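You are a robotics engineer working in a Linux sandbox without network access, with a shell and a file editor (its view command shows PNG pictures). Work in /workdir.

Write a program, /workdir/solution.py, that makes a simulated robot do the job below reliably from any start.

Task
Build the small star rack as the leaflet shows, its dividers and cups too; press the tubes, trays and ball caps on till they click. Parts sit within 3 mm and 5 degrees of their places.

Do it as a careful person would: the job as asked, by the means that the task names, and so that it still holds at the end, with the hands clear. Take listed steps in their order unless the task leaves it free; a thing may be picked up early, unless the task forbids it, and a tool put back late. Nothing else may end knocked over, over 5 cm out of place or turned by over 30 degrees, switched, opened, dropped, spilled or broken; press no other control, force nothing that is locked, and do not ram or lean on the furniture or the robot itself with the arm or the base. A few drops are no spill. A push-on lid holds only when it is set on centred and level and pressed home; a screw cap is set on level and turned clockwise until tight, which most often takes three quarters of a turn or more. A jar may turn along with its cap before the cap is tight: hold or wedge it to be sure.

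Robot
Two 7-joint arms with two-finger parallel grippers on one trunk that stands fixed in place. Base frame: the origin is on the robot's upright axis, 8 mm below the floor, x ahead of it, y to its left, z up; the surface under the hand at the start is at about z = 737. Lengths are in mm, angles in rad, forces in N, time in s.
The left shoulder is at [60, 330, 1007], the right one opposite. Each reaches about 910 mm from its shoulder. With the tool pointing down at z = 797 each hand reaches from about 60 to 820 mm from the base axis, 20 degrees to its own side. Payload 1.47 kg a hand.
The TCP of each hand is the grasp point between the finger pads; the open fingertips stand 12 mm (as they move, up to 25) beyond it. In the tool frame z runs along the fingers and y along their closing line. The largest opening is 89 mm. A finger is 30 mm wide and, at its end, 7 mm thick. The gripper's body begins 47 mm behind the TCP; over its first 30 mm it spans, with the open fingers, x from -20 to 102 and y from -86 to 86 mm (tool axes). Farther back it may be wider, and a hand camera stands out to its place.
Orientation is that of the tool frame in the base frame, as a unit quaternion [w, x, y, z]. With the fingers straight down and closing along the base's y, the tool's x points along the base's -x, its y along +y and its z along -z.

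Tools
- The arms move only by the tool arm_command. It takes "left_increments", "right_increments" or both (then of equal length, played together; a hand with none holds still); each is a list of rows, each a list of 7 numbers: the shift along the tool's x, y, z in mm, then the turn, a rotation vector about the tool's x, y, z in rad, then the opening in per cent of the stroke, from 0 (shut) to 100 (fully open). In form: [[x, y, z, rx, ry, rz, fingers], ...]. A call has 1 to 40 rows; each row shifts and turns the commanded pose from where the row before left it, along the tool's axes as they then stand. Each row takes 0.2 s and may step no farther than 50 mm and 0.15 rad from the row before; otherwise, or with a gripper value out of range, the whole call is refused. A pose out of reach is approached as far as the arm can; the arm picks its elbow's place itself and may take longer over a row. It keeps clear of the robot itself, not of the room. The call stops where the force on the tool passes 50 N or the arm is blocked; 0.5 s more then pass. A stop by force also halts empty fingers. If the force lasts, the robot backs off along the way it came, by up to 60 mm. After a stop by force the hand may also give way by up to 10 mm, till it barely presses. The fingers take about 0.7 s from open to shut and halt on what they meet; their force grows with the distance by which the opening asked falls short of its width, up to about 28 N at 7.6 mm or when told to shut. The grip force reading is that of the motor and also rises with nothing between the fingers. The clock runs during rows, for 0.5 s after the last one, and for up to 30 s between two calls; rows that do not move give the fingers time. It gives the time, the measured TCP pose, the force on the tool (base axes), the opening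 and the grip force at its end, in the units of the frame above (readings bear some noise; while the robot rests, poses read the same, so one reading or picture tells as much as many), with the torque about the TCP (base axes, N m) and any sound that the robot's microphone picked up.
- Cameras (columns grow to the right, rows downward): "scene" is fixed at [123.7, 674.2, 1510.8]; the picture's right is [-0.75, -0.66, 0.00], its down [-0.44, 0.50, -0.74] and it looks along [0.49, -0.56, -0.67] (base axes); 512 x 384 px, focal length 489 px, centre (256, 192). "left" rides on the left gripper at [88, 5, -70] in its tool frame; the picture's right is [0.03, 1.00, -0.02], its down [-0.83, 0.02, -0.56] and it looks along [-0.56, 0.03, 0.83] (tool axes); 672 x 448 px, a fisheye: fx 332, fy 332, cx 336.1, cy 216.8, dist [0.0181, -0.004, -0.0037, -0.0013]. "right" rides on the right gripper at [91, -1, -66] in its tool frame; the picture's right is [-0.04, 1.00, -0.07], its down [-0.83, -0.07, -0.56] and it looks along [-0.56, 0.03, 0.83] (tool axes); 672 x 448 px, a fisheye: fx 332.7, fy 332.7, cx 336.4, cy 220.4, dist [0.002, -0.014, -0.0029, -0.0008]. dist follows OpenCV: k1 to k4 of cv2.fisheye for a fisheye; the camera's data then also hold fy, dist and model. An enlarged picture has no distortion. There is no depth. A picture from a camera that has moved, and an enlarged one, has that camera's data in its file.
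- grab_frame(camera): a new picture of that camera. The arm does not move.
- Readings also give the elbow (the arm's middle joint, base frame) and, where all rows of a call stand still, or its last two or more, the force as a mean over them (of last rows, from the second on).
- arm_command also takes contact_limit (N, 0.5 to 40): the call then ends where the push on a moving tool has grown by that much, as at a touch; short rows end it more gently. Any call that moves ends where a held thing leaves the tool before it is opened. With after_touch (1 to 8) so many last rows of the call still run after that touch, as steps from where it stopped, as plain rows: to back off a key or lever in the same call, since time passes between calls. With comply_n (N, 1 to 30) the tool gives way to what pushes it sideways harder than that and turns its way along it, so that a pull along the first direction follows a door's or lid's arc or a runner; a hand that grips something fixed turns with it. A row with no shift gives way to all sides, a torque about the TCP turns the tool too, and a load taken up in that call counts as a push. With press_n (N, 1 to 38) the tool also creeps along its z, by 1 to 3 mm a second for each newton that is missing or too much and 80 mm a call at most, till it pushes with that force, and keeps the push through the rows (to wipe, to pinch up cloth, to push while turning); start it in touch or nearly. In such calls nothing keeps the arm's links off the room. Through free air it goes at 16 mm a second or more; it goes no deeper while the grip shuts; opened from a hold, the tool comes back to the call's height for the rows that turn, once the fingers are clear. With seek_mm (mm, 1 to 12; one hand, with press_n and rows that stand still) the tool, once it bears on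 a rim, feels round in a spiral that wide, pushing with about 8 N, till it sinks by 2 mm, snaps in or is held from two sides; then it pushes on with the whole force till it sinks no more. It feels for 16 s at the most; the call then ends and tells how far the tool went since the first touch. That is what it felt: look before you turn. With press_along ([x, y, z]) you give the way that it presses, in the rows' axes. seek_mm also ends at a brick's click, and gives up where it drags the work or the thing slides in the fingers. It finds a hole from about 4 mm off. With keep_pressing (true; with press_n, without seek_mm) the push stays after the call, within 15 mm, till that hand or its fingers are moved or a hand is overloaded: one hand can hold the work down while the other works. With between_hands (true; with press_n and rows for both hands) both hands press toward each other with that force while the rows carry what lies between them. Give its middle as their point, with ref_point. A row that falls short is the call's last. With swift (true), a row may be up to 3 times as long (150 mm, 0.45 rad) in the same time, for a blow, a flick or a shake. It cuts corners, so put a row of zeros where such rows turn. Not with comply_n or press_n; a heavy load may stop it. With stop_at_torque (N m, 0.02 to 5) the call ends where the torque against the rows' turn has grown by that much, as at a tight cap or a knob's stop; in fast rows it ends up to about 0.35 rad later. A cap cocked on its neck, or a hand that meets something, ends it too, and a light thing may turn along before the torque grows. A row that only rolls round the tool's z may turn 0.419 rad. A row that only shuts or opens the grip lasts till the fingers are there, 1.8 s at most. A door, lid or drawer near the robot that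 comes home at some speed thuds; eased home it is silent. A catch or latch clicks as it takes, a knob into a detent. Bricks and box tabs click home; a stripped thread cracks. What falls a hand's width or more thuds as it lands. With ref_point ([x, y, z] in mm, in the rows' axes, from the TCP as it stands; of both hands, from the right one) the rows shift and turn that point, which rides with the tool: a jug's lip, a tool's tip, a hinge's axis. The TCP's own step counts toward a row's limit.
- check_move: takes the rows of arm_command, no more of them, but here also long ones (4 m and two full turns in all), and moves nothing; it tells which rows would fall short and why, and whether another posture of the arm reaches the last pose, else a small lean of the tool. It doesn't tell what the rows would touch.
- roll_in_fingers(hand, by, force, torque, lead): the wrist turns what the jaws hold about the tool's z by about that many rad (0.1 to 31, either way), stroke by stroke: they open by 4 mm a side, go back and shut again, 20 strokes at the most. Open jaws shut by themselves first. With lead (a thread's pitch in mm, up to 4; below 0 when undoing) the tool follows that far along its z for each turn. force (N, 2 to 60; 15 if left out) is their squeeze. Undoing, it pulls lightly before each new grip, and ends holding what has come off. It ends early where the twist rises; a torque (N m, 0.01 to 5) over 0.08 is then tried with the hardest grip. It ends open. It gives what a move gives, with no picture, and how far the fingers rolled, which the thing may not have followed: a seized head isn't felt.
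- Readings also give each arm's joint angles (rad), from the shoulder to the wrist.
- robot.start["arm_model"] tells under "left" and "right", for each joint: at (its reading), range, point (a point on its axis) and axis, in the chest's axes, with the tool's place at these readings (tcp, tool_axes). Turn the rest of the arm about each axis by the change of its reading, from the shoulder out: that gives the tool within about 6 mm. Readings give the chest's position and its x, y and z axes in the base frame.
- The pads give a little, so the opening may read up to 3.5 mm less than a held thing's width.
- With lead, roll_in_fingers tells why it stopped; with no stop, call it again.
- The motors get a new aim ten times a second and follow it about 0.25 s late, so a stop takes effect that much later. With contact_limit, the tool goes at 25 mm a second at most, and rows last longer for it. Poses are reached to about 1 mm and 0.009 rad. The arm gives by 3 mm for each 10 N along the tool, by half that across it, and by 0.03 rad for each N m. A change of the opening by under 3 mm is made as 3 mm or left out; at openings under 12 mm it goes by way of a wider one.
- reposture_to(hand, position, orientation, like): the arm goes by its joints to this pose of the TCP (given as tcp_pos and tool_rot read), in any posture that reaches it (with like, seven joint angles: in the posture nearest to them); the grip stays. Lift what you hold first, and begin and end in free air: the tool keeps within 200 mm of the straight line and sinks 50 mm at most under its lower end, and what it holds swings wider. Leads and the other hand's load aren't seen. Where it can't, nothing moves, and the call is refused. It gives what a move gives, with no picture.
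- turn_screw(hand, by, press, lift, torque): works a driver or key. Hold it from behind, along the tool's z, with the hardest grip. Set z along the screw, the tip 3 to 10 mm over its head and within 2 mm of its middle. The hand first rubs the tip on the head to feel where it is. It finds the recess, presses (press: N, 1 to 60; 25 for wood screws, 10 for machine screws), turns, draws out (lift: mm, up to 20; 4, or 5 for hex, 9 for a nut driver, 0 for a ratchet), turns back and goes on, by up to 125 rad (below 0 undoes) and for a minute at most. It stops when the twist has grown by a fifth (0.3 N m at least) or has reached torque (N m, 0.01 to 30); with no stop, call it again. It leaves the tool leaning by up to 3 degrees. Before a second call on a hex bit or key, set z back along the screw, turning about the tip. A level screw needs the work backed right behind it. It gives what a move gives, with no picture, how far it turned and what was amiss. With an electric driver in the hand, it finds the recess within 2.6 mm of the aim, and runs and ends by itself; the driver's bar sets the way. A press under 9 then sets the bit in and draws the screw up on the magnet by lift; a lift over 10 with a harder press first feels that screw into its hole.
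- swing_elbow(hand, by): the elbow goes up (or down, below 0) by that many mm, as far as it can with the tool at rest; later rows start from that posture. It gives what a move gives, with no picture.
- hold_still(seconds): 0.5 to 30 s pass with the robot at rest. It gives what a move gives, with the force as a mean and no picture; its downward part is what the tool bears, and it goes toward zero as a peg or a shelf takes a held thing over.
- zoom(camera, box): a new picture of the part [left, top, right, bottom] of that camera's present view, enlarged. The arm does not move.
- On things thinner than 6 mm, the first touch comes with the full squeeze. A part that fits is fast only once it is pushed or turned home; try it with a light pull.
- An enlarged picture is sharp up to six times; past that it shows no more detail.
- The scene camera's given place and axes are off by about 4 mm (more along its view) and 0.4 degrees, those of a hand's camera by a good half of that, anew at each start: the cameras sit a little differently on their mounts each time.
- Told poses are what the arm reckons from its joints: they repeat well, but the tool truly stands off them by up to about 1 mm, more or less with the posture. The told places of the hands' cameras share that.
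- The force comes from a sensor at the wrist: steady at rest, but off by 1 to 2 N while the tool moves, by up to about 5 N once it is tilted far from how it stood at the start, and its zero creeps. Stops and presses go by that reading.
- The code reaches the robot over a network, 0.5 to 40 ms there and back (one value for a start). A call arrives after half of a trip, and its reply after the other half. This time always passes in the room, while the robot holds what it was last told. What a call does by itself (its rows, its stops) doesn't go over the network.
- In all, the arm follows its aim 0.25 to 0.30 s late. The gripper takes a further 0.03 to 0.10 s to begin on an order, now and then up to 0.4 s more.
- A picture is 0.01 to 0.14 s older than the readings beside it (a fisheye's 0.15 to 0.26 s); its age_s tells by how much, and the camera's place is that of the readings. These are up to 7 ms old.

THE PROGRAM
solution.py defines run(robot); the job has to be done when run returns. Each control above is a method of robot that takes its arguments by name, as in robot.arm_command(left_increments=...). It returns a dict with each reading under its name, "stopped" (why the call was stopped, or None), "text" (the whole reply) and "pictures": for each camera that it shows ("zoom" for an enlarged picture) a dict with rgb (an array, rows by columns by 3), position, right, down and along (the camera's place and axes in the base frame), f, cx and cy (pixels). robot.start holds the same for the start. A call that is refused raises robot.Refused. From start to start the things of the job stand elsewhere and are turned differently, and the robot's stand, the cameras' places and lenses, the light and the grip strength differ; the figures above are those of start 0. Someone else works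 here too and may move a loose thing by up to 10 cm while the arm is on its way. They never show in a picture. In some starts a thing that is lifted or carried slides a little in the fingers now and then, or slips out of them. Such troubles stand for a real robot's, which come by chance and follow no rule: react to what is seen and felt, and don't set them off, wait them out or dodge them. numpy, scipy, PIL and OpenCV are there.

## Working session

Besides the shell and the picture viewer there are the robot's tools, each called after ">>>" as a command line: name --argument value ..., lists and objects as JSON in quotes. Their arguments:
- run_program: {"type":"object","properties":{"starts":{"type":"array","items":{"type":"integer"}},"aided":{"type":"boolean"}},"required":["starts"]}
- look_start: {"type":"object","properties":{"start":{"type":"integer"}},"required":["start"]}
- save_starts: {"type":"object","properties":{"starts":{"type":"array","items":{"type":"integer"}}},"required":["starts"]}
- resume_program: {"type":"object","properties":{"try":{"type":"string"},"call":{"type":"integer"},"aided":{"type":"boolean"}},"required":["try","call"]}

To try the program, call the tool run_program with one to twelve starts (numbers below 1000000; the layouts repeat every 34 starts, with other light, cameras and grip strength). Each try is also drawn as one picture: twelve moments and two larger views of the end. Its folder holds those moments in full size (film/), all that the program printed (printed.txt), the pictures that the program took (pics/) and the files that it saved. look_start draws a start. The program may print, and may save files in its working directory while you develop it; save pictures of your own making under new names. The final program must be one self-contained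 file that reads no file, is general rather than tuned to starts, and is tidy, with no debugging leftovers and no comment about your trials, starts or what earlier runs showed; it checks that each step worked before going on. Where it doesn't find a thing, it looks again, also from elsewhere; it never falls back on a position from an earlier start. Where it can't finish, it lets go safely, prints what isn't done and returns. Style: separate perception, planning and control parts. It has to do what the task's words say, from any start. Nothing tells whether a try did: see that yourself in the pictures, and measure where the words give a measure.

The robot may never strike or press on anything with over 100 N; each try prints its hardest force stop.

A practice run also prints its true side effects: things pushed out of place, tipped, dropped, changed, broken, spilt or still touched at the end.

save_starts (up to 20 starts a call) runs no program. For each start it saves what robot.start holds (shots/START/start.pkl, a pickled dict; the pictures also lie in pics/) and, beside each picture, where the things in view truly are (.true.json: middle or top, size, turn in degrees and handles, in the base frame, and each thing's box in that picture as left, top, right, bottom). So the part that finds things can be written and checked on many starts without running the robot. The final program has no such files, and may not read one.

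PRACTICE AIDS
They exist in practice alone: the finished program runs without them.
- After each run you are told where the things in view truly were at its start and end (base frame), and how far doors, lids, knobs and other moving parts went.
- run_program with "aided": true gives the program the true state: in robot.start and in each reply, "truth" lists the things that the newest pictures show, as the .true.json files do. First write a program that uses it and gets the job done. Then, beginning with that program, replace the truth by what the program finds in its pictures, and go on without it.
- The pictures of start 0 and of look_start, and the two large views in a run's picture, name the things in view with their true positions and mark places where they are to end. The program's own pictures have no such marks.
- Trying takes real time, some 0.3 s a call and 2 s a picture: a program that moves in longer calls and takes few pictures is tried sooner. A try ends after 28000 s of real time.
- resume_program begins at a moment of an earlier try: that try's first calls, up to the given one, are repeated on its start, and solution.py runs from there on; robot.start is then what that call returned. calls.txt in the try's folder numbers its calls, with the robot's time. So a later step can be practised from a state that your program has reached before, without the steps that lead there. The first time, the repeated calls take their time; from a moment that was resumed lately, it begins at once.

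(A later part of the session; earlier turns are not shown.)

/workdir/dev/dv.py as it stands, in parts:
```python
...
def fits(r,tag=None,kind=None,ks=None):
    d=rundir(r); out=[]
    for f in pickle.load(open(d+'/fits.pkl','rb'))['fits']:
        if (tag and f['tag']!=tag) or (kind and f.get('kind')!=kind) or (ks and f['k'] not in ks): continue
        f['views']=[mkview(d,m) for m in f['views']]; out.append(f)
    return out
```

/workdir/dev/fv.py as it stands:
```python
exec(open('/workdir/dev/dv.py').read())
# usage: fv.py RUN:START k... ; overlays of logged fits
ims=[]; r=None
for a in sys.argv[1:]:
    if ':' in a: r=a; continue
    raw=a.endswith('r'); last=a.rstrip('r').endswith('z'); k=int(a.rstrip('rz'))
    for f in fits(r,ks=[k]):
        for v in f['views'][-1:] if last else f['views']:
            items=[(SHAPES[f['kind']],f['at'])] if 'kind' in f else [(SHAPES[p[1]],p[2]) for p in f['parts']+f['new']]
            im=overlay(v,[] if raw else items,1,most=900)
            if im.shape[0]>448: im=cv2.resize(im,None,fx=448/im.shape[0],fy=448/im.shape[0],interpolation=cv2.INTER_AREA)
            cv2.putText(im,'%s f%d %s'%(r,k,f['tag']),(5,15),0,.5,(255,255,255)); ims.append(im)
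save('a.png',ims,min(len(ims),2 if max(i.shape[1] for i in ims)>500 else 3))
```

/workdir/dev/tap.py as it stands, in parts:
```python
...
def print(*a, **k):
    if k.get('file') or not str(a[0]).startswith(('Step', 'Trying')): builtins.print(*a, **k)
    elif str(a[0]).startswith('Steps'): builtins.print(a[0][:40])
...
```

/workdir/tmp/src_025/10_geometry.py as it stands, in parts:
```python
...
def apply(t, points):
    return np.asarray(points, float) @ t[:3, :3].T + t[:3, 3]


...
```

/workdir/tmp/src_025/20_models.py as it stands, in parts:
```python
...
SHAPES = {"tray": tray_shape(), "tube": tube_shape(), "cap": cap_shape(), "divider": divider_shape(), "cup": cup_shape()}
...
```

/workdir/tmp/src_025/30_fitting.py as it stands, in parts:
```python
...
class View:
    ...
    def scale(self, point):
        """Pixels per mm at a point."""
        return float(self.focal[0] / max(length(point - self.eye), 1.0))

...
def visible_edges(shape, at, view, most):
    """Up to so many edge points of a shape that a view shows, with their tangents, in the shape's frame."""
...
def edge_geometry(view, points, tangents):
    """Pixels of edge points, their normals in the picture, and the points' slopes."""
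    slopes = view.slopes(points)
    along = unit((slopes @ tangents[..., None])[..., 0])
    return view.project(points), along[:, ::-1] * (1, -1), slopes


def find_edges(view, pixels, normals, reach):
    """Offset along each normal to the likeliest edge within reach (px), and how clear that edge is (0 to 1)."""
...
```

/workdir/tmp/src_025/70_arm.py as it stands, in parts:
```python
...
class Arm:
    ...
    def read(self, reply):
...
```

```bash
cd /workdir; OMP_NUM_THREADS=1 python dev/fv.py 25:12 95 95r 25:7 111z 112z 112zr 25:3 123 2>&1 | tail -3; cat src/38_tumbled.py src/40_tracking.py
```

```text
# ======================================================================================
# PERCEPTION: parts that have fallen, and may lie or lean in any way
# ======================================================================================

FAR = 1e4
LEAST_AREA = {"cap": 150, "tube": 250, "divider": 250, "cup": 700, "tray": 4000}


def depth_map(view, parts):
    """For each pixel, how far away the nearest of some parts is."""
    depth = np.full(view.size[::-1], FAR, np.float32)
    for part in parts:
        points = apply(part.at, SKINS[part.kind])
        pixels = view.project(points)
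        inside = view.holds(pixels)
        columns, rows = np.rint(pixels[inside]).astype(int).T
        np.minimum.at(depth, (rows, columns), length(points[inside] - view.eye).astype(np.float32))
    return cv2.erode(depth, np.ones((3, 3)))


class Silhouette:
    """For each pixel of a view a vote: 1 for a colour that no known part accounts for, -1 for another colour."""

    def __init__(self, view, board, colour, known):
        self.view, self.board, self.depth = view.mask(known), board, depth_map(view, known)
        alike = cv2.erode(depth_map(view, [part for part in known if part.colour == colour]), np.ones((5, 5))) < FAR
        cues = colour_cues(view, board)
        votes = 0 if cues is None else np.minimum(3 * cues[..., CUES.index(colour)] - 1, 1)
        self.votes = (votes * view.open_pixels() * ~alike).astype(np.float32)

    def votes_on(self, points):
        pixels = self.view.project(points)
        in_front = length(points - self.view.eye) < sample(self.depth, pixels, cv2.INTER_NEAREST) + 4
        return sample(self.votes, pixels) * in_front * self.view.holds(pixels)

    def patches(self, least):
        """Where the colour covers at least so many square mm of the table or the trays; the largest patch comes first."""
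        labels, count = ndimage.label(cv2.morphologyEx(self.votes, cv2.MORPH_OPEN, np.ones((3, 3))) > 0.2)
        found = []
        for (rows, columns) in ndimage.value_indices(labels, ignore_value=0).values():
            rays = self.view.rays(np.c_[columns, rows])
            reach = np.minimum(self.depth[rows, columns], (self.view.eye[2] - self.board[2, 3]) / np.maximum(-rays[:, 2], 1e-3))
            spot = np.median(self.view.eye + (reach[:, None] - 10) * rays, 0)
            area = np.sum((reach / self.view.focal[0]) ** 2)
            if area > least and on_bare_table(apply(inverse(self.board), spot)):
                found.append((area, spot))
        return [spot for _, spot in sorted(found, key=lambda pair: -pair[0])]


def on_bare_table(local):
    """Whether a point, in the board's frame, is over the table and away from the leaflet and the things at its ends."""
    beyond = 25 if local[1] > 50 else 220
    return -BOARD_HALF[0] - 55 < local[0] < BOARD_HALF[0] + beyond and abs(local[1]) < BOARD_HALF[1] + 160


def sphere_of_directions(count):
    heights, angles = 1 - (2 * np.arange(count) + 1) / count, np.arange(count) * 2.399963
    return np.c_[np.sqrt(1 - heights ** 2)[:, None] * np.c_[np.cos(angles), np.sin(angles)], heights]


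def fit_cap(at, views, axes, reaches, doubt):
    """Fits a cap in any attitude: first its ball, within some reaches along some axes, then the way its sleeve points.

    The sleeve may be hidden behind the ball, so it keeps the way of the guess unless the edges outweigh a doubt."""
    shape, ball, frame = SHAPES["cap"], Shape().ball(0 * Z, BALL_RADIUS), pose(apply(at, BALL), axes)
    for shifts in reaches:
        frame = search_pose(ball, frame, views, frame, shifts, (0, 0, 0), 0.9)
    sizes = np.max(reaches, 0) / 2 + 0.3
    frame = refine_pose(ball, frame, views, Freedom(frame, sizes, (0, 0, 0))).at

    def merit(fit):
        return (fit.support - 0.5) * fit.count - doubt * min(angle_between(fit.at[:3, 2], at[:3, 2]) / 0.3, 1)

    fits = [edge_support(shape, pose(frame[:3, 3], swing(Z, up)) @ pose(-BALL), views[-1:], tolerance=1.0)
            for up in (at[:3, 2], *sphere_of_directions(400))]
    free = Freedom(frame, np.minimum(sizes, 1.5), (6, 6, 6))
    return max((refine_pose(shape, fit.at, views, free) for fit in fits[:1] + sorted(fits, key=merit)[-8:]), key=merit)


def agreement(silhouettes, points):
    """How much the views speak for a part at each point; one view that sees nothing there outweighs the rest."""
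    votes = np.array([silhouette.votes_on(points) for silhouette in silhouettes])
    local = apply(inverse(silhouettes[0].board), points)
    sunk = local[..., 2] < -2 - BOARD_THICKNESS * (np.abs(local[..., :2]) > BOARD_HALF).any(-1)
    return np.where(sunk, -1, np.maximum(votes, 0).mean(0) + 0.6 * np.minimum(votes.min(0), 0))


def climb(score, poses, radius):
    """Improves each of many poses by random steps that grow smaller; gives the poses, the best first."""
    random, rows = np.random.default_rng(0), np.arange(len(poses))
    for size in np.geomspace(3 + radius / 10, 0.7, 16):
        moves = np.tile(np.eye(4), (len(poses), 14, 1, 1))
        moves[:, 1:8, :3, 3] = random.normal(0, size, (len(poses), 7, 3))
        moves[:, 6:, :3, :3] = Rotation.from_rotvec(random.normal(0, size / radius, (8 * len(poses), 3))).as_matrix().reshape(-1, 8, 3, 3)
        tries = poses[:, None] @ moves
        poses = tries[rows, score(tries.reshape(-1, 4, 4)).reshape(len(poses), -1).argmax(1)]
    return poses[np.argsort(-score(poses))]


def fit_tumbled(kind, silhouettes, spot):
    """Fits a part in any attitude near a spot: first into its silhouettes, then to the edges of the same views."""
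    views, shape, hull = [silhouette.view for silhouette in silhouettes], SHAPES[kind], HULLS[kind]
    points = np.random.default_rng(0).permutation(SKINS[kind])[:140]
    middle, radius = points.mean(0), length(hull - hull.mean(0)).max()
    cells = spot + grid(*[np.linspace(-1, 1, 41) * (radius + 35)] * 3).reshape(41, 41, 41, 3)
    filled = ndimage.gaussian_filter(np.maximum(agreement(silhouettes, cells), 0), 1)
    if filled.max() < 0.15:
        return Fit(pose(spot))
    labels = ndimage.label(filled > 0.6 * filled.max())[0]
    centre = cells[labels == labels.flat[filled.argmax()]].mean(0)

    def score(poses):
        return agreement(silhouettes, apply_each(poses, points - middle)).mean(1)

    poses = np.array([pose(centre, swing(Z, up)) for up in sphere_of_directions(150)])
    poses = (poses[:, None] @ spins(1 if kind in ROUND else 16)).reshape(-1, 4, 4)
    guesses = []
    for at in climb(score, poses[np.argsort(-score(poses))[:40 if kind in ROUND else 120]], radius) @ pose(-middle):
        if len(guesses) < 14 and all(offset_between(kind, at, other) > 0.25 * radius for other in guesses):
            guesses.append(at)
    fits = [refine_pose(shape, at, views, Freedom(at @ pose(middle), (3, 3, 3), (8, 8, 8 * (kind not in ROUND))), None, (3, 2, 1.4, 0.9), 250)
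            for at in guesses]
    merits = [fit.support for fit in fits] + 0.5 * score(np.array([fit.at for fit in fits]) @ pose(middle))
    return fits[merits.argmax()]


# ======================================================================================
# PERCEPTION: what is known of the table, and keeping it up to date
# ======================================================================================

# The support of a fit that tells that a part is there, and of one that leaves no doubt about how it lies.
SURE, CLEAR = 0.42, 0.68


def fit_held(load, views):
    """Fits a part between the fingers, where it may have slid or turned; the pose is in the base frame."""
    shape, tool = load.part.shape, views[0].tool
    at, pads = tool @ load.held, tool @ pose(load.grasp.pad)
    best = Fit(at)
    for shift, swivel, step in ((3, 4, 0.7), (12, 24, 1.3)):
        if load.part.kind == "cap":
            fit = fit_cap(at, views, tool[:3, :3], [(shift, 2 * (load.grasp.width > 2 * BALL_RADIUS), shift)], 4.0)
        else:
            guess = search_pose(shape, at, views, pads, (shift, 0, shift), (0, swivel, 0), step)
            guess = search_pose(shape, guess, views, pads, (0, 0, 0), (2 * (load.part.kind != "tube"), 0, 0), 0.7)
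            free = Freedom(pads, (shift / 2, 0.3, shift / 2), (1.5, swivel / 2, 1))
            fit = refine_pose(shape, guess, views, free, at, (1.4, 0.9, 0.6, 0.4))
        if fit.support > best.support + 0.03:
            best = fit
        if best.support > 0.7:
            break
    return best


class Scene:
    """The board and the parts that are on it or in the rack; a part that is held or lost is not among them."""

    def __init__(self):
        self.board, self.parts = level_pose(505, 0, BOARD_GUESS), []

    @property
    def built(self):
        return [part for part in self.parts if part.seat is not None]

    @property
    def loose(self):
        return [part for part in self.parts if part.seat is None]

    @property
    def rack(self):
        return self.built[0].at @ inverse(self.built[0].seat)

    @property
    def top_tray(self):
        return [part for part in self.built if part.kind == "tray"][-1]

    def others(self, part):
        return [other for other in self.parts if other is not part]

    def move_rack(self, rack):
        for part in self.built:
            part.at = rack @ part.seat

    def missing(self, held=()):
        """How many of each colour and kind are not accounted for."""
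        known = [(part.colour, part.kind) for part in self.parts + list(held)]
        return {sort: count - known.count(sort) for sort, count in KIT.items() if known.count(sort) < count}

    def floors(self, cells, in_trays=True):
        """Where a part may rest, as heights, each with the cells that it covers: board, table and the trays' insides."""
        local = (cells - self.board[:2, 3]) @ self.board[:2, :2]
        outside = (np.abs(local) - BOARD_HALF).max(-1)
        top = self.board[2, 3]
        floors = [(top, outside < 4), (top - BOARD_THICKNESS, (outside > 0) & (local[..., 0] > -BOARD_HALF[0] - 55))]
        for tray in self.parts:
            if in_trays and tray.kind == "tray":
                local = (cells - tray.at[:2, 3]) @ tray.at[:2, :2]
                floors.append((tray.at[2, 3] + FLOOR_TOP, (np.abs(local) < POSTS[0] - 5).all(-1)))
        return floors

    def find(self, views, held=(), middle=None, half=(310, 560)):
        """Adds the missing parts that some views show, within a window."""
        overhead = Overhead(views, self.board, self.board[:2, 3] if middle is None else middle[:2], half)
        for (colour, kind), count in self.missing(held).items():
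            floors = self.floors(overhead.cells, middle is not None and kind != "tray")
            self.parts += find_parts(overhead, colour, kind, count, self.parts, floors)

    def level_board(self):
        """Takes the board's height from the parts that stand on it, which tell it better than its rim."""
        feet = [part.at[2, 3] for part in self.loose if part.kind != "tray" and tilt_of(part.at) < 0.1]
        feet = [foot for foot in feet if abs(foot - self.board[2, 3]) < 4]
        if len(feet) > 3:
            self.board = shifted(self.board, Z * (np.median(feet) - self.board[2, 3]))

    def least_seen(self, views, hint):
        """The spot on the table near a hint that the views show least."""
        spots = apply(self.board, grid(steps(220, 20), steps(500, 20), [12]))
        seen = sum(trust(view, spots, view.project(spots)) * ~view.mask(self.parts).blockers.hides(spots, view.eye) for view in views)
        merit = np.exp(-length(spots[:, :2] - hint[:2]) / 220) / (0.25 + seen)
        for part in self.parts:
            merit[part.shape.distance(apply(inverse(part.at), spots)) < 8] = 0
        return spots[ndimage.uniform_filter(merit.reshape(23, -1), 5, mode="constant").argmax()]

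    def come_to_rest(self, kind, at):
        """The pose in which a part rests on a floor, if a fitted pose is that near to one; else the fitted pose."""
        middle = apply(at, PROBES[kind].mean(0))
        ups = [(at @ move)[:3, :3] @ rest[2, :3] for rest, _ in RESTS[kind] for move in SYMMETRIES[kind]]
        up = max(ups, key=lambda up: up[2])
        level = pose(middle, swing(up, Z)) @ shifted(at, -middle)
        lowest = apply(level, SKINS[kind])[:, 2].min()
        gap = min((height - lowest for height, covers in self.floors(middle[:2]) if covers), key=abs, default=np.inf)
        return shifted(level, Z * gap) if offset_between(kind, shifted(level, Z * gap), at) < 4 else at

    def sightings(self, view, held):
        """The colours of missing parts that a view shows, each with its spot."""
        return [(colour, spot) for colour, kind in self.missing(held)
                for spot in Silhouette(view, self.board, colour, self.parts).patches(LEAST_AREA[kind])[:2]]

    def find_tumbled(self, views, held, colour, spot):
        """Adds the missing part of a colour that views from several sides show at a spot, and gives it, or None."""
        silhouettes = [Silhouette(view, self.board, colour, self.parts) for view in views]
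        fits = {kind: fit_tumbled(kind, silhouettes, spot) for other, kind in self.missing(held) if other == colour}
        kind = max(fits, key=lambda kind: fits[kind].support)
        if fits[kind].support < SURE or fits[kind].count < 60:
            return None
        part = Part(colour, kind, self.come_to_rest(kind, fits[kind].at))
        part.studied = True
        self.parts.append(part)
        return part

    def refit(self, part, view):
        """Fits a loose part again in a close view, and tells whether it is there as it was thought to be."""
        views = [view.mask(self.others(part))]
        if part.kind == "cap":
            fit = fit_cap(part.at, views, swing(Z, part.middle - view.eye), [(20, 20, 0), (2, 2, 16)], 1.0)
            fit.at = self.come_to_rest(part.kind, fit.at)
        else:
            fit = fit_resting(part.kind, part.at, views, 6, not part.studied)
        if part.studied and fit.support < CLEAR:
            fit = refine_pose(part.shape, fit.at, views, Freedom(pose(part.middle), (2, 2, 1), (3, 3, 3)))
        if fit.support < (SURE + 0.1 if part.studied else CLEAR) or fit.count < 30:
            return False
        part.at, part.examined = fit.at, True
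        return True

    def forget_moved(self, view, target):
        """Drops the loose parts near a target that a view should show, and does not."""
        for part in self.loose:
            if part is not target and length(part.middle - target.middle) < 220:
                view.mask(self.others(part))
                before = edge_support(part.shape, part.at, [view])
                points = apply(part.at, PROBES[part.kind])
                in_sight = view.holds(view.project(points), 20) & ~view.blockers.hides(points, view.eye, 2.0)
                if in_sight.mean() > 0.7 and before.support < 0.33 and view.scale(part.middle) > 1.1:
                    if fit_resting(part.kind, part.at, [view], 5, False).support < 0.33:
                        self.parts.remove(part)

    def fit_rack(self, views, also=(), without=None):
        """Fits the rack by its top tray and the tubes on it, and tells whether it is still there."""
        built = [part for part in self.built if part is not without]
        level = max(part.seat[2, 3] for part in built if part.kind == "tray")
        shape, top = Shape(), [part for part in built if part.kind in ("tray", "tube") and part.seat[2, 3] > level - 1]
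        for part in top:
            shape.add(part.shape, part.seat)
        for view in views:
            view.mask([part for part in self.parts if part not in top] + list(also))
        middle = apply(self.rack, Z * (level + RIM))
        frame = level_pose(*middle, yaw_of(self.rack))
        rack = frame @ pose(-Z * (level + RIM))
        for shift, yaw, step in ((3, 1.5, 0.8), (14, 8, 1.8)):
            guess = search_pose(shape, rack, views, frame, (shift, shift, 0), (0, 0, yaw), step)
            guess = search_pose(shape, guess, views, frame, (2, 2, 3), (0, 0, 0), 0.8)
            fit = refine_pose(shape, guess, views, Freedom(frame, (shift, shift, 1.5), (0.3, 0.3, yaw)), rack)
            if fit.support > SURE + 0.1:
                break
        if fit.support > SURE:
            self.move_rack(fit.at)
        return fit.support > SURE

    def find_rack(self, view):
        """Finds the rack by its top tray where it has been moved farther, and tells whether it has."""
        tray = self.top_tray
        overhead = Overhead([view], self.board, tray.middle[:2], (260, 260))
        found = find_parts(overhead, tray.colour, "tray", 1, self.loose, [(tray.at[2, 3], True)])
        if found:
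            self.move_rack(nearest_like("tray", found[0].at, tray.at) @ inverse(tray.seat))
        return bool(found)

    def fit_seated(self, part, views):
        """Fits a part that should be at its seat, apart from the rest of the rack."""
        for view in views:
            view.mask(self.others(part))
        frame = part.at @ pose(Z * {"cup": HOOK_UNDERSIDE, "tray": PEG}.get(part.kind, 0))
        round_ = part.kind in ("tube", "cap")
        guess = search_pose(part.shape, shifted(part.at, Z * 3), views, frame, (0, 0, 6), (3, 3, 0), 0.7)
        free = Freedom(frame, (0.4, 0.4, 4) if round_ else (1, 1, 4), (1.5, 1.5, 0) if round_ else (2, 2, 1))
        return refine_pose(part.shape, guess, views, free, part.at, (1.4, 0.9, 0.6, 0.4))
```

View /workdir/tmp/a.png

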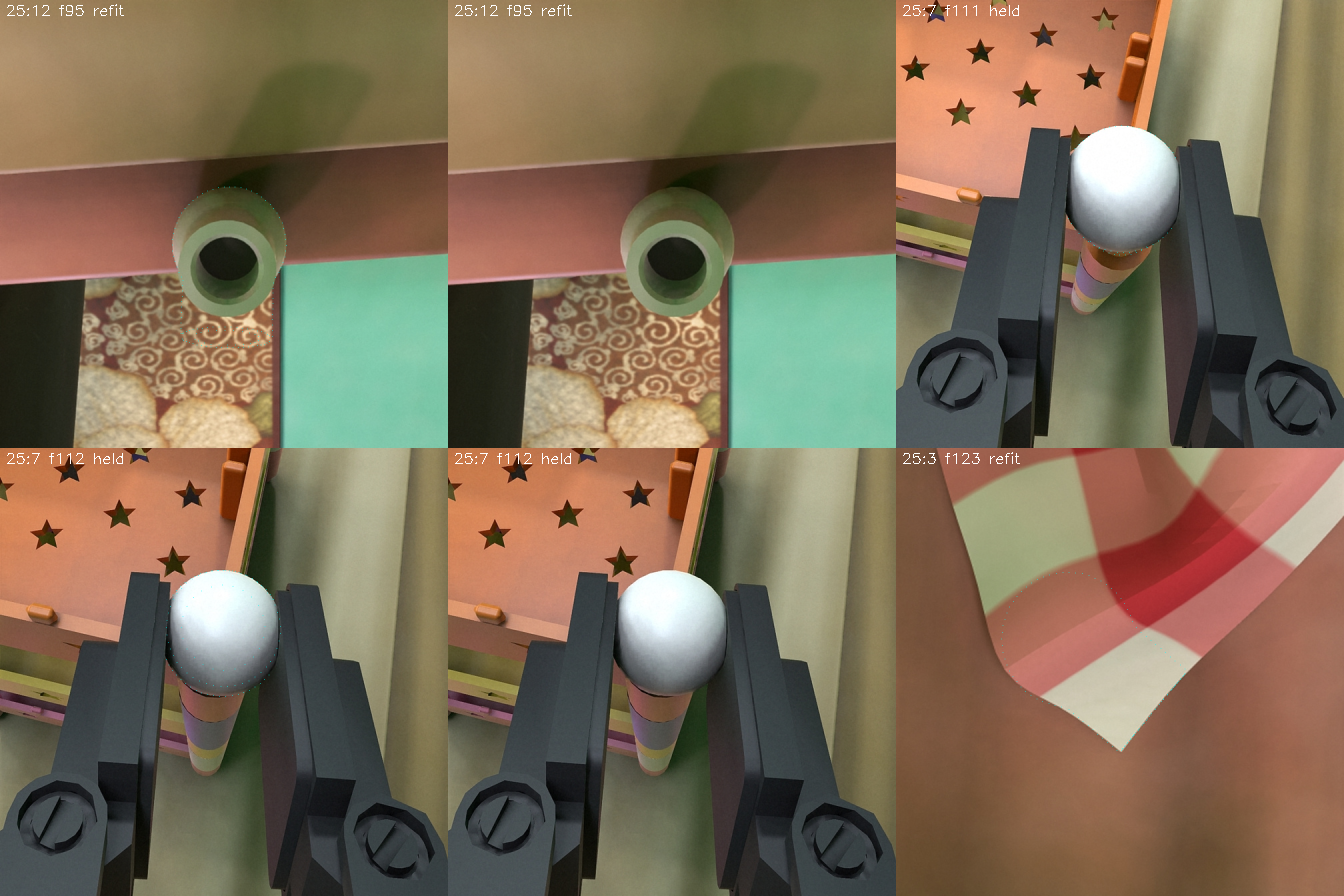

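```bash
cd /workdir && cat dev/t_reach.py; grep -n "def fits" -A14 dev/dv.py; ./lg 25 1 664 706 | grep -v "RELAY\|RECOVER no\|STEP\|None$" | head -20
```

```text
"""how often a randomly dropped part can be got at. usage: t_reach.py N kinds RUN:START..."""
import sys; ARG=sys.argv[1:]; sys.argv=['x']; __name__='m'
exec(open('/workdir/dev/mock.py').read())
import collections; P=builtins.print; C=collections.defaultdict(collections.Counter); ims=[]
def setup(r,seed,kind):
    W.update(S=list(pickle.load(open(rundir(r)+'/fits.pkl','rb'))['states'].values())[1],out=[],t=0,lost=[],r=np.random.default_rng([seed,int(r.split(':')[1]),len(kind)]))
    job=W['job']=Job(Rob()); job.hands.survey(); sc=job.scene; sc.parts.sort(key=lambda p:p.colour!='pink'); sc.parts[0].seat=pose(); sc.parts[0].home=True; g=W['r']
    slots=[(s,seat) for s in LEAFLET[1:] for seat in s.seats]; n=g.choice([k for k,(s,_) in enumerate(slots) if s.kind==kind])
    for s,seat in slots[:n+1]:
        ps=[p for p in sc.loose if s.takes(p)]; p=min(ps,key=lambda p:length(p.middle-sc.rack[:3,3])) if s.kind=='divider' else ps[g.integers(len(ps))]; was=p.middle; p.seat=seat; p.at=sc.rack@seat; p.home=True
    sc.parts.remove(p); drop(p,was+max(g.uniform(-.3,1),0)*(p.middle-was)+g.normal(0,30*(kind in ROUND),3)); p=W['lost'].pop(); sc.parts.append(p); return job,p,sc.rack@seat
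for kind in ARG[1].split(','):
  for r in ARG[2:]:
    for seed in range(int(ARG[0])):
        job,p,goal=setup(r,seed,kind); h=job.hands; t=h.terrain(p); at=p.at
        try: job.fetch(p,goal); res=''.join(x[0] for x in W['out'] if x[0] in 'RHG') or 'direct'
        except Trouble as e:
            res='FAIL-'+('nograsp' if rate_grasps(h.arms,t,kind,[at],rough_grasps(kind))[0].min()>HARDEST else 'nospot' if not free_spots(t,job.scene.board,kind) else str(e)[-22:-6].replace(' ','_'))
            im=np.repeat((np.clip(t.fine-t.top+12,0,300)**.5*14).astype(np.uint8)[...,None],3,2); c=(apply(at,SKINS[kind])[:,:2]-MAP_CORNER).astype(int); im[c[:,0],c[:,1]]=(255,60,60); i,j=c.mean(0).astype(int)
            im=np.pad(im,((100,100),(100,100),(0,0)))[i:i+198,j:j+198][::-1,::-1].copy(); cv2.putText(im,'%s s%d %s'%(r,seed,res[5:]),(2,12),0,.4,(255,255,0)); cv2.putText(im,str(at[:2,3].round()),(2,192),0,.4,(255,255,0)); ims.append(np.pad(im,((1,1),(1,1),(0,0))))
        C[kind][res]+=1
  P(kind,dict(C[kind]),flush=True)
if ims: save(os.environ.get('O','a.png'),ims[:18],min(6,len(ims)))
71:def fits(r,tag=None,kind=None,ks=None):
72-    d=rundir(r); out=[]
73-    for f in pickle.load(open(d+'/fits.pkl','rb'))['fits']:
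74-        if (tag and f['tag']!=tag) or (kind and f.get('kind')!=kind) or (ks and f['k'] not in ks): continue
75-        f['views']=[mkview(d,m) for m in f['views']]; out.append(f)
76-    return out
 664.9 #502 feel l 5.0 left 0.0 off [-0.4 0.2 -0.5] r[0.1 0.2 0.1] F [0.2 0.6 0.6]
 668.5 #505 held divider f90 s0.90 n174 moved [0.4 0 -0.8] r[-0.2 0 -0.1]
 668.5 #505 SEAT
 670.5 #507 HEARD thud
 670.5 #507 STOP stopped in row 7 (left hand): the held thing left the tool; the commanded pose is now the measured one
 670.5 #507 RECOVER the purple divider is not in the left hand
 672.9 #510 find f91 purple divider [387 136 732.] t90 missing {}
 677.4 #514 refit purple divider f92 False s0.58 [369.6 144.2 731.7] tilt 90 moved [0 0 0.] r[0 0 0.]
 677.4 #514 STUDY
 699.5 #525 tumbled f93 purple [386.6 135.8 739.4] purple divider [387 136 739.] t100 s0.74
 699.5 #525 RECOVER the purple divider does not lie as it seemed to
 705.3 #529 refit purple divider f94 True s0.91 [370.9 145.1 742.5] tilt 100 moved [0.5 0.4 0.5] r[-0.1 0.1 -0.]
```

```bash
cd /workdir && cat dev/mock.py; cat mock; OMP_NUM_THREADS=1 python dev/fv.py 25:1 93z 94r
```

```text
"""offline logic/planner test: true poses instead of perception, IK instead of the robot. usage: mock.py [-d droprate] [-s seed] [-v] RUN:START..."""
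exec(open('/workdir/dev/dv.py').read())
import traceback,builtins
A=sys.argv[1:]; opt=lambda k,d: (A.pop(A.index(k)+1),A.remove(k))[0] if k in A else d
RATE=float(opt('-d',0)); SEED=int(opt('-s',0)); V='-v' in A; A=[a for a in A if a!='-v']; W={}
def out(s): W['out'].append(s); V and builtins.print(s)
def print(s): out('<%s>'%s.replace('Trying again: ','').replace('the ',''))
SPARE_TRIES=int(os.environ.get('SPARE',SPARE_TRIES))
class Rob:
    class Refused(Exception): pass
def _init(s,robot,side):
    m=W['S']['arms'][side=='right']; s.robot,s.side,s.chain,s.load,s.busy,s.clicks,s.failures=robot,side,Chain(W['S']['model'],side),None,False,0,[]
    s.mount,s.told_mount,s.asked,s.opening,s.stopped,s.force=m[0],m[1],STROKE,STROKE,None,np.zeros(3); s.at=s.aim=s.rest; s.joints=s.chain.solve(s.at[None])[0][0]
def _command(s,poses,**o):
    g=np.array([gap_between(a,b) for a,b in zip([s.aim]+poses,poses)]); assert g[:,0].max()<50 and g[:,1].max()<.15,g.max(0); assert 0<=s.asked<=STROKE
    W['t']+=.2*len(poses)+.5; s.at=s.aim=poses[-1]; s.joints=s.chain.solve(s.at[None])[0][0]; s.stopped=None
    if s.asked or not s.load: s.opening=s.asked
    if s.load and len(poses)>8 and not o and W['r'].random()<RATE: s.opening=0; s.at=s.aim=poses[W['r'].integers(len(poses))]; s.joints=s.chain.solve(s.at[None])[0][0]; p=s.load.part; e=Slipped(s); drop(p,e.where); raise e
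    return True
def drop(p,where):
    sc=W['job'].scene; r=W['r']; t=Terrain(sc.board,sc.parts); rests=[x for x,_ in RESTS[p.kind]]+([pose(Z*45.5,turn(X*math.pi))] if p.kind=='cup' else [])
    for k in range(3000):
        xy=where[:2]+r.normal(0,25+k/10,2); fl=[h for h,c in sc.floors(xy,p.kind!='tray') if c]
        if not fl: continue
        at=level_pose(*xy,max(fl),r.random()*7)@rests[r.integers(len(rests)>1,len(rests))]
        if t.rise(apply(at,HULLS[p.kind]),1)<.6 and on_bare_table(apply(inverse(sc.board),at[:3,3])): W['lost'].append(Part(p.colour,p.kind,at)); out('DROP%s'%apply(inverse(sc.rack if sc.built else sc.board),W['lost'][-1].middle).round().astype(int)); return
def _feel(s,goal,force,step=5.):
    if force==2.5: goal=shifted(goal,Z*4)
    s.command(s.line_to(goal,step),contact_limit=force); s.stopped='touch' if step==2. else None; return 1.*(step==2.)
def _bear(s,*a): s.clicks+=1
class FV:
    def __init__(s,a): s.tool=a.at; s.eye=(a.at@a.mount)[:3,3]; s.hand=Shape()
    def mask(s,p): return s
def _can(s,poses): return s.chain.solve(np.array(poses))[1].max()<3
Arm.__init__,Arm.command,Arm.feel,Arm.bear_down,Arm.look,Arm.can_follow=_init,_command,_feel,_bear,lambda s,*a:FV(s),_can
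def _find(s,*a): s.parts+=W['lost']; W['lost']=[]
def _refit(s,p,v): p.examined=True; return True
Scene.find,Scene.refit,Scene.forget_moved,Scene.fit_rack,Scene.fit_seated,Scene.sightings,Scene.least_seen=_find,_refit,lambda *a:0,lambda *a:True,lambda s,p,v:Fit(p.at,1),lambda *a:[],lambda s,v,h:np.r_[h[:2],s.board[2,3]+12]
register=lambda *a:True; fit_held=lambda load,views:Fit(views[0].tool@load.held,1)
_grip=Hands.grip
def _g(s,pick,part,origin):
    f=pick.grasp.fits; pick.grasp.fits=lambda o:True; _grip(s,pick,part,origin); pick.grasp.fits=f; pick.arm.opening=pick.grasp.width
    if pick.cost>9 or pick.grasp not in GRASPS[part.kind] or V: out('%s%s%.0f%s'%(part.kind[:3],pick.arm.side[0].upper(),pick.cost,'' if pick.grasp in GRASPS[part.kind] else 'w%d'%pick.grasp.width))
Hands.grip=_g
def _survey(s):
    s.scene.board=W['S']['board']; s.scene.parts+=[Part(*p[:3]) for p in W['S']['parts']]
    for p in s.scene.parts: p.at=s.scene.come_to_rest(p.kind,p.at)
Hands.survey=_survey
_relay=Job.relay; Job.relay=lambda s,p,*a:(out('R'+p.kind[:3]),_relay(s,p,*a))[1]
_ho=Hands.hand_over; Hands.hand_over=lambda s,*a:(out('H'),_ho(s,*a))[1]
def mock(r):
    W.update(S=list(pickle.load(open(rundir(r)+'/fits.pkl','rb'))['states'].values())[0],out=[],t=0,lost=[],r=np.random.default_rng([SEED,int(r.split(':')[1])])); t0=time.time()
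    j0=Job.__init__; Job.__init__=lambda s,rb:(j0(s,rb),W.update(job=s))[0]
    try: run(Rob())
    except Exception: out(' | '.join(l.strip() for l in traceback.format_exc().splitlines()[-5:]))
    Job.__init__=j0; o=W['out']; o=[x for k,x in enumerate(o) if x not in o[max(k-2,0):k] or x[0]!='<']
    builtins.print(r,'%.0fs'%(time.time()-t0),' '.join(o).replace('<The rack is built.>','OK')[:int(os.environ.get('L',420))],flush=True)
if __name__=='__main__':
    for r in A: mock(r)
#!/bin/bash
# mock [opts] : all saved layouts on two cores
cd /workdir; export OMP_NUM_THREADS=1 OPENBLAS_NUM_THREADS=1
python dev/mock.py "$@" 16:0 16:1 17:3 17:5 17:7 17:11 17:13 & python dev/mock.py "$@" 16:2 16:4 17:6 17:8 17:10 17:12 17:14 17:15; wait
```

View /workdir/tmp/a.png

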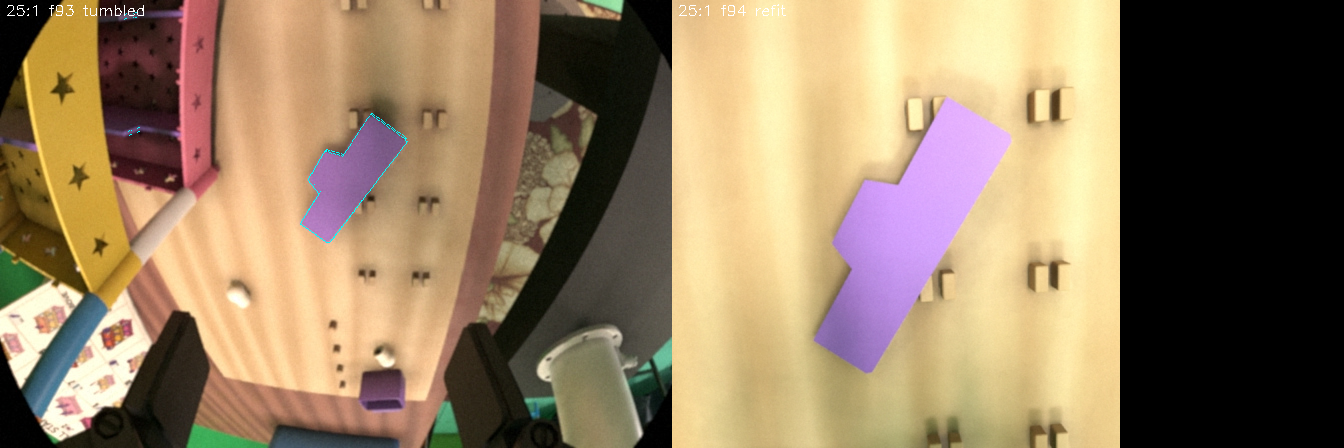

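```bash
cd /workdir
sed -n '/^def edge_support/,/^def refine_pose/p' src/30_fitting.py | head -60; sed -n '/^def find_edges/,/^def /p;/^def edge_terms/,/^def /p' src/30_fitting.py; sed -n '/^def colour_cues/,/^def /p;/^def find_parts/,$p;/^RESTS/,/^}/p' src/35_finding.py; grep -n "^def \|^class " src/10* src/30* src/35* | cut -d: -f3 | cut -c1-70 | tr '\n' ';'
```

```text
def edge_support(shape, at, views, most=500, tolerance=0.35):
    """A Fit that tells how much of the shape's outline the views confirm at this pose, within a tolerance (mm)."""
    votes = []
    for view in views:
        points, tangents = visible_edges(shape, at, view, most)
        if len(points):
            points = apply(at, points)
            pixels, normals, _ = edge_geometry(view, points, tangents @ at[:3, :3].T)
            reach = max(1.0, tolerance * view.scale(points.mean(0)))
            offsets, clear = find_edges(view, pixels, normals, 1.5 * reach)
            votes += list(clear * (np.abs(offsets) < reach))
    return Fit(at, float(np.mean(votes)) if votes else 0.0, len(votes))


def refine_pose(shape, at, views, freedom, prior=None, reaches=(1.5, 1.0, 0.6, 0.4), most=700):
def find_edges(view, pixels, normals, reach):
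    """Offset along each normal to the likeliest edge within reach (px), and how clear that edge is (0 to 1)."""
    offsets = np.arange(-math.ceil(2 * reach) - 2, math.ceil(2 * reach) + 3) * 0.5
    line = pixels[:, None] + offsets[:, None] * normals[:, None]
    aside = (normals[:, ::-1] * (1, -1))[:, None]
    profile = sum(sample(view.tones, line + k * aside, cv2.INTER_CUBIC) for k in (-1, 0, 1)) / 3
    strength = length(profile[:, 2:] - profile[:, :-2])
    before, middle, after = strength[:, :-2], strength[:, 1:-1], strength[:, 2:]
    offsets = offsets[2:-2]
    merit = np.sqrt(middle) * np.exp(-(offsets / reach) ** 2) * ((middle >= before) & (middle > after))
    rows, best = np.arange(len(pixels)), merit.argmax(1)
    before, middle, after = before[rows, best], middle[rows, best], after[rows, best]
    fine = 0.25 * (before - after) / np.minimum(before - 2 * middle + after, -1e-6)
    clear = middle ** 2 / (middle ** 2 + 0.25 ** 2) * (merit[rows, best] > 0)
    return offsets[best] + np.clip(fine, -0.25, 0.25), clear


class Freedom:
    """The ways a pose may be wrong: shifts along and turns about the axes of a frame, with their likely sizes."""

    def __init__(self, frame, shifts, turns):
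        self.frame = frame
        self.sizes = np.maximum(np.r_[shifts, np.multiply(turns, DEG)], 1e-6)

    def motion(self, change):
        return self.frame @ pose(change[:3], turn(change[3:])) @ inverse(self.frame)

    def slopes(self, points):
        """How points move with each of the six changes: points by 3 by 6."""
        axes = self.frame[:3, :3]
        turns = np.stack([np.cross(axis, points - self.frame[:3, 3]) for axis in axes.T], -1)
        return np.concatenate([np.broadcast_to(axes, turns.shape), turns], -1)


class Fit:
    """A fitted pose; support is the share of the visible edge points that lie on an edge of the pictures."""

    def __init__(self, at, support=0.0, count=0):
        self.at, self.support, self.count = at, support, count


def search_pose(shape, at, views, frame, shifts, turns, step=1.0):
def edge_terms(view, points, tangents, reach):
    """For edge points in the base frame: offsets (px) to the picture's edges, their weights, and their slopes."""
    pixels, normals, slopes = edge_geometry(view, points, tangents)
    reach = max(1.5, reach * view.scale(points.mean(0)))
    offsets, clear = find_edges(view, pixels, normals, reach)
    return offsets, clear / (1 + (offsets / (0.4 * reach)) ** 2), (normals[:, None] @ slopes)[:, 0]


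def edge_support(shape, at, views, most=500, tolerance=0.35):
RESTS = {
    "tray": [(pose(), 180)],
    "tube": [(pose(), 0), (pose((-35, 0, TUBE_RADIUS), TIPPED), 180)],
    "cap": [(pose(), 0), (pose((-14, 0, 8.3), turn(Y * 83 * DEG)), 360)],
    "divider": [(pose(), 180), (pose((-18, 0, 1.55), TIPPED), 360)],
    "cup": [(pose(), 180), (pose((-23, 0, 19), TIPPED), 360), (pose((0, 23, 28), turn(X * 90 * DEG)), 360)],
}
def colour_cues(view, board):
    """For each pixel, how much it looks like each colour of the kit; colours are taken against the board's."""
    logs = np.log(cv2.GaussianBlur(view.rgb.astype(np.float32), (0, 0), 0.9) + 6)
    points = apply(board, grid(steps(170, 6), steps(395, 6), [0]))
    pixels = view.project(points)
    weights = trust(view, points, pixels)
    if not weights.any():
        return None
    wood = sample(logs, pixels[weights > 0.15 * weights.max()])
    reference = np.median(wood, 0)
    for _ in range(3):
        off = (wood - reference).std(1)
        reference = np.median(wood[off <= 1.2 * np.median(off)], 0)
    red, green, blue = np.moveaxis(logs - reference, -1, 0)
    hue, chroma = np.arctan2(red - green, blue - green) / DEG, np.hypot(red - green, blue - green)
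    cues = {name: np.clip(((high - low) / 2 - np.abs(wrap(hue - (low + high) / 2, 360))) / 6 + 0.7, 0, 1)
            * np.clip((chroma - 0.12) / (0.55 if name in ("yellow", "orange") else 0.25), 0, 1) for name, (low, high) in HUES.items()}
    cues["blue"] = np.clip((blue - red - 0.5) / 0.35, 0, 1) * np.clip((green - red - 0.08) / 0.15, 0, 1)
    cues["white"] = (np.clip((1.12 * blue - 0.68 * red - 0.08 * green - 0.06) / 0.28, 0, 1) * (1 - cues["blue"])
                     * np.clip((0.1 + green - red) / 0.08, 0, 1) * np.clip((green + 0.6) / 0.3, 0, 1))
    return np.stack([cues[name] for name in CUES], -1).astype(np.float32)


class Overhead:
    """Colour cues of several views, brought together in level layers over a window of the table."""

    def __init__(self, views, board, middle, half):
        self.board, self.layers = board, {}
        self.cues = [(view, cues) for view in views for cues in [colour_cues(view, board)] if cues is not None]
        self.xs, self.ys = (np.arange(m - h, m + h, CELL) for m, h in zip(middle, half))
        self.cells = grid(self.xs, self.ys).reshape(len(self.xs), len(self.ys), 2)

    def layer(self, height):
        """The mean cues at about a height: colours by rows by columns."""
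        level = round((height - self.board[2, 3]) / LAYER)
        if level not in self.layers:
            size = self.cells.shape[1::-1]
            xs, ys = (cv2.resize(self.cells[..., k], (size[0] // 5, size[1] // 5)) for k in (0, 1))
            points = np.dstack([xs, ys, np.full_like(xs, self.board[2, 3] + level * LAYER)])
            total, weights = 0.0, 0.02
            for view, cues in self.cues:
                pixels = view.project(points).astype(np.float32)
                weight = cv2.resize(trust(view, points, pixels).astype(np.float32), size)[..., None]
                pixels = cv2.resize(pixels, size)
                seen = np.dstack([cv2.remap(np.ascontiguousarray(half), pixels, None, cv2.INTER_LINEAR) for half in np.dsplit(cues, 2)])
                total, weights = total + weight * seen, weights + weight
            self.layers[level] = np.ascontiguousarray(np.moveaxis(total / weights, -1, 0))
        return self.layers[level]

    def mean_cue(self, colour, points):
        """For each cell, the mean cue at these points, taken from that cell."""
        total = np.zeros(self.cells.shape[:2], np.float32)
        rows, columns = total.shape
        for x, y, z in points:
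            i, j = round(x / CELL), round(y / CELL)
            total[max(-i, 0):rows - max(i, 0), max(-j, 0):columns - max(j, 0)] += \
                self.layer(z)[CUES.index(colour), max(i, 0):rows + min(i, 0), max(j, 0):columns + min(j, 0)]
        return total / len(points)

    def propose(self, colour, kind, floors, count):
        """The likeliest poses of a kind on some floors, each a height with the cells where it is the floor."""
        found = []
        for (rest, period), (height, where) in itertools.product(RESTS[kind], floors):
            inside = apply(shifted(rest, Z * height), PROBES[kind])
            half = np.abs(inside[:, :2]).max(0) + (20 if kind == "tray" else 10)
            around = np.array(rounded_rectangle(*half, half.min() * 0.6, Z * inside[:, 2].mean()))[::2 if period == 0 else 1]
            yaws = np.arange(0, max(period, 1), min(30, 280 / half.max())) * DEG
            best, which = np.full(self.cells.shape[:2], -1.0, np.float32), np.zeros(self.cells.shape[:2], int)
            for k, yaw in enumerate(yaws):
                score = self.mean_cue(colour, inside @ turn(Z * yaw).T) - 0.7 * self.mean_cue(colour, around @ turn(Z * yaw).T)
                which[score > best] = k
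                best = np.maximum(best, score)
            peaks = (best == ndimage.maximum_filter(best, 2 * round(min(half.min(), 25) / CELL / 1.3) + 1)) & (best > 0.12) & where
            found += [(best[i, j], level_pose(*self.cells[i, j], height, yaws[which[i, j]]) @ rest)
                      for i, j in sorted(np.argwhere(peaks), key=lambda cell: -best[tuple(cell)])[:count]]
        return sorted(found, key=lambda pair: -pair[0])

def best_views(views, point, count=4):
def find_parts(overhead, colour, kind, count, known, floors):
    """Up to so many parts of one colour and kind that are not known yet."""
    views, rated = [view.mask(known) for view, _ in overhead.cues], []
    for score, at in overhead.propose(colour, kind, floors, 2 * count + 3):
        part = Part(colour, kind, at)
        near = best_views(views, part.middle)
        if not near or clashes(part, known) or (kind == "tray" and any(merit > 1.2 for merit, _ in rated)):
            continue
        fit = fit_resting(kind, at, near, 6)
        part.at, share = fit.at, colour_share(overhead, Part(colour, kind, fit.at), colour)
        usual = tilt_of(fit.at) < 0.3 or kind == "cap"
        if fit.support > 0.38 and fit.count > 40 and share > 0.35:
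            outside = (np.abs(apply(inverse(overhead.board), part.middle)[:2]) - BOARD_HALF).max()
            doubt = 0.2 * (len(near) < 2) + 0.2 * np.clip(outside / 60, 0, 1) * (kind != "tray")
            rated.append((fit.support + 0.5 * score + 0.3 * share + 0.15 * usual - doubt, part))
    found = []
    for _, part in sorted(rated, key=lambda pair: -pair[0]):
        if len(found) < count and not clashes(part, known + found):
            found.append(part)
    return found


def pose(place=(0, 0, 0), axes=None);def turn(vector);def turn_of(axes);def level_pose(x, y, z, yaw=0.0);def spins(count);def inverse(t);def apply(t, points);def apply_each(poses, points);def shifted(t, shift);def length(vectors);def unit(vectors);def angle_between(a, b);def swing(a, b);def yaw_of(t);def tilt_of(t);def wrap(angle, period=2 * math.pi);def between(a, b, share);def gap_between(a, b);def grid(*ranges);def steps(reach, step);class Shape;class View;def sample(image, pixels, mode=cv2.INTER_LINEAR);def visible_edges(shape, at, view, most);def edge_geometry(view, points, tangents);def find_edges(view, pixels, normals, reach);class Freedom;class Fit;def search_pose(shape, at, views, frame, shifts, turns, step=1.0);def edge_terms(view, points, tangents, reach);def edge_support(shape, at, views, most=500, tolerance=0.35);def refine_pose(shape, at, views, freedom, prior=None, reaches=(1.5, 1;def register(view, shape, at);def calibrate_mount(view, mount, opening);def trust(view, points, pixels);def find_board(views);class Part;def colour_cues(view, board);class Overhead;def best_views(views, point, count=4);def spun(at, centre, yaw);def fit_resting(kind, at, views, reach, turned=True);def clashes(part, others);def colour_share(overhead, part, colour);def find_parts(overhead, colour, kind, count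, known, floors);
```

```bash
cd /workdir && cat dev/ed.py; cat > tmp/t.py <<'E'
exec(open('/workdir/dev/dv.py').read())
def strengths(at,v):
    p,t=visible_edges(SHAPES['cap'],at,v,500); p=apply(at,p); px,n,_=edge_geometry(v,p,t@at[:3,:3].T); r=max(1,.35*v.scale(p.mean(0))); o,c=find_edges(v,px,n,1.5*r); c=c*(abs(o)<r)
    return np.percentile(.25*np.sqrt(c/(1-c)),[10,25,50,75,90]),v.scale(p.mean(0))
for r,ks in (('25:7',[107,108,109,111,112]),('25:3',[107,108,113,123]),('25:12',[95])):
    for f in fits(r,ks=ks): print(r,f['k'],f['tag'],*strengths(f['at'],f['views'][-1]))
for tag in ('refit','held'):
  M=[(strengths(f['at'],f['views'][-1])[0][2],r,f['k']) for r in ['25:%d'%s for s in (1,2,3,5,7,11,12)]+['19:%d'%s for s in (4,6,8,9,10)] for f in fits(r,tag=tag,kind='cap')]
  print(tag,len(M),['%.2f %s f%d'%m for m in sorted(M)[:8]],np.median([m[0] for m in M]))
E
OMP_NUM_THREADS=1 python tmp/t.py; grep -n "tones" src/10*
```

```text
import glob,re
def _f(k): return glob.glob('/workdir/src/%s*.py'%k)[0] if str(k).isdigit() else k
def sub(k,a,b):
    f=_f(k); s=open(f).read(); assert s.count(a)==1,(f,s.count(a),a); open(f,'w').write(s.replace(a,b))
def put(k,name,new):
    """replace the def/class called name (any indent) by new text ('' deletes)"""
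    f=_f(k); L=open(f).read().split('\n'); hits=[i for i,l in enumerate(L) if re.match(r'\s*(def|class) %s\\b'%name,l) or re.match(r'\s*(def|class) %s[(:]'%name,l)]
    assert len(hits)==1,(f,name,hits); i=hits[0]; ind=len(L[i])-len(L[i].lstrip()); j=i+1
    while j<len(L) and (not L[j].strip() or len(L[j])-len(L[j].lstrip())>ind): j+=1
    if new.strip():
        while not L[j-1].strip(): j-=1
    L[i:j]=new.strip('\n').split('\n') if new.strip() else []; open(f,'w').write('\n'.join(L))
25:7 107 refit [1.09 1.74 2.44 2.79 3.16] 8.477327518031522
25:7 108 refit [0.   0.   0.54 1.21 2.34] 8.048445133324472
25:7 109 held [0.76 1.15 3.36 6.2  6.52] 8.29332898898885
25:7 111 held [0.94 1.39 2.73 4.34 6.03] 8.321314213419775
25:7 112 held [0.08 0.27 1.51 3.79 5.42] 9.385147219996144
25:3 107 refit [0.56 0.87 2.06 3.09 4.34] 8.406343292521345
25:3 108 held [1.05 1.85 3.49 5.23 6.75] 8.506387640411221
25:3 113 refit [0.   0.28 0.81 1.66 2.51] 8.390150755751312
25:3 123 refit [0.05 0.08 2.71 3.04 3.36] 9.391260183734122
25:12 95 refit [0.16 0.63 1.16 1.59 1.84] 8.07011601684228
refit 152 ['0.03 25:5 f113', '0.11 19:10 f141', '0.13 19:10 f165', '0.14 25:11 f2', '0.20 25:11 f131', '0.23 25:5 f110', '0.26 25:3 f2', '0.54 25:7 f108'] 1.4431865811347961
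held 180 ['0.27 25:5 f115', '0.29 19:10 f139', '0.38 19:10 f140', '0.49 19:10 f169', '0.72 19:10 f195', '0.77 25:11 f106', '0.77 19:6 f113', '0.78 25:11 f136'] 1.7209683656692505
```

```bash
cd /workdir && sed -i 's/for q in np.round(u).astype(int): im\[q\[1\],q\[0\]\]=.*/for q in np.round(u).astype(int): cv2.circle(im,(int(q[0]),int(q[1])),int(im.shape[0]>500)*2,(255,0,255) if im.shape[0]>500 else (0,255,255),-1)/' dev/dv.py && sed -i 's/if im.shape\[0\]>448: im=cv2.resize(im,None,fx=448\/im.shape\[0\],fy=448\/im.shape\[0\],interpolation=cv2.INTER_AREA)/H=int(os.environ.get("H",448)); im=cv2.resize(im,None,fx=H\/im.shape[0],fy=H\/im.shape[0],interpolation=cv2.INTER_AREA)/; s/2 if max(i.shape\[1\] for i in ims)>500 else 3/1400\/\/max(i.shape[1] for i in ims)/' dev/fv.py && H=270 OMP_NUM_THREADS=1 python dev/fv.py 25:5 110 113 115z 25:11 2 131 25:3 2 113 25:7 108; for a in "5 110" "5 113" "5 115" "11 2" "11 131" "3 2"; do set -- $a; grep -A1 "cap f$2 " runs/025_start$1/log.txt | cut -c12-130 | sed -E 's/ +/ /g'; done
```

```text
 refit white cap f110 True s0.42 [344.1 280.3 752.4] tilt 83 moved [0. 0.7 0. ] r[14.3 -4.1 1. ]
 pick? white cap [356. 277. 754.] left grasp 29 w30 lean 15 slant 0.06 cost 4.3
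 refit white cap f113 True s0.37 [513.5 252.2 752.4] tilt 83 moved [ 0.2 -0.9 0. ] r[-0. 0. -1.6]
 pick? white cap [520. 263. 754.] left grasp 11 w21 lean 49 slant 0.00 cost 2.0
 held cap f115 s0.64 n148 moved [-2.1 -0.1 1.8] r[ 1.7 -5.2 3.2]
 SEAT
 refit white cap f2 True s0.38 [464.7 198.3 736.8] tilt 83 moved [-0.1 -0.7 0.2] r[ 0.4 -89.3 9.9]
 pick? white cap [465. 186. 738.] right grasp 28 w30 lean 3 slant -0.06 cost 5.0
 refit white cap f131 True s0.46 [ 373.9 -349.2 736.8] tilt 83 moved [-0.1 -0.5 0. ] r[-13.7 -5.9 -0.3]
 pick? white cap [ 385. -344. 738.] right grasp 28 w30 lean 15 slant -0.06 cost 4.5
 refit white cap f2 True s0.47 [ 396.9 -169.5 737.3] tilt 83 moved [-0.6 0.4 -0.2] r[-24. -17.7 -4.1]
 pick? white cap [ 407. -162. 739.] right grasp 30 w30 lean 3 slant 0.06 cost 4.1
```

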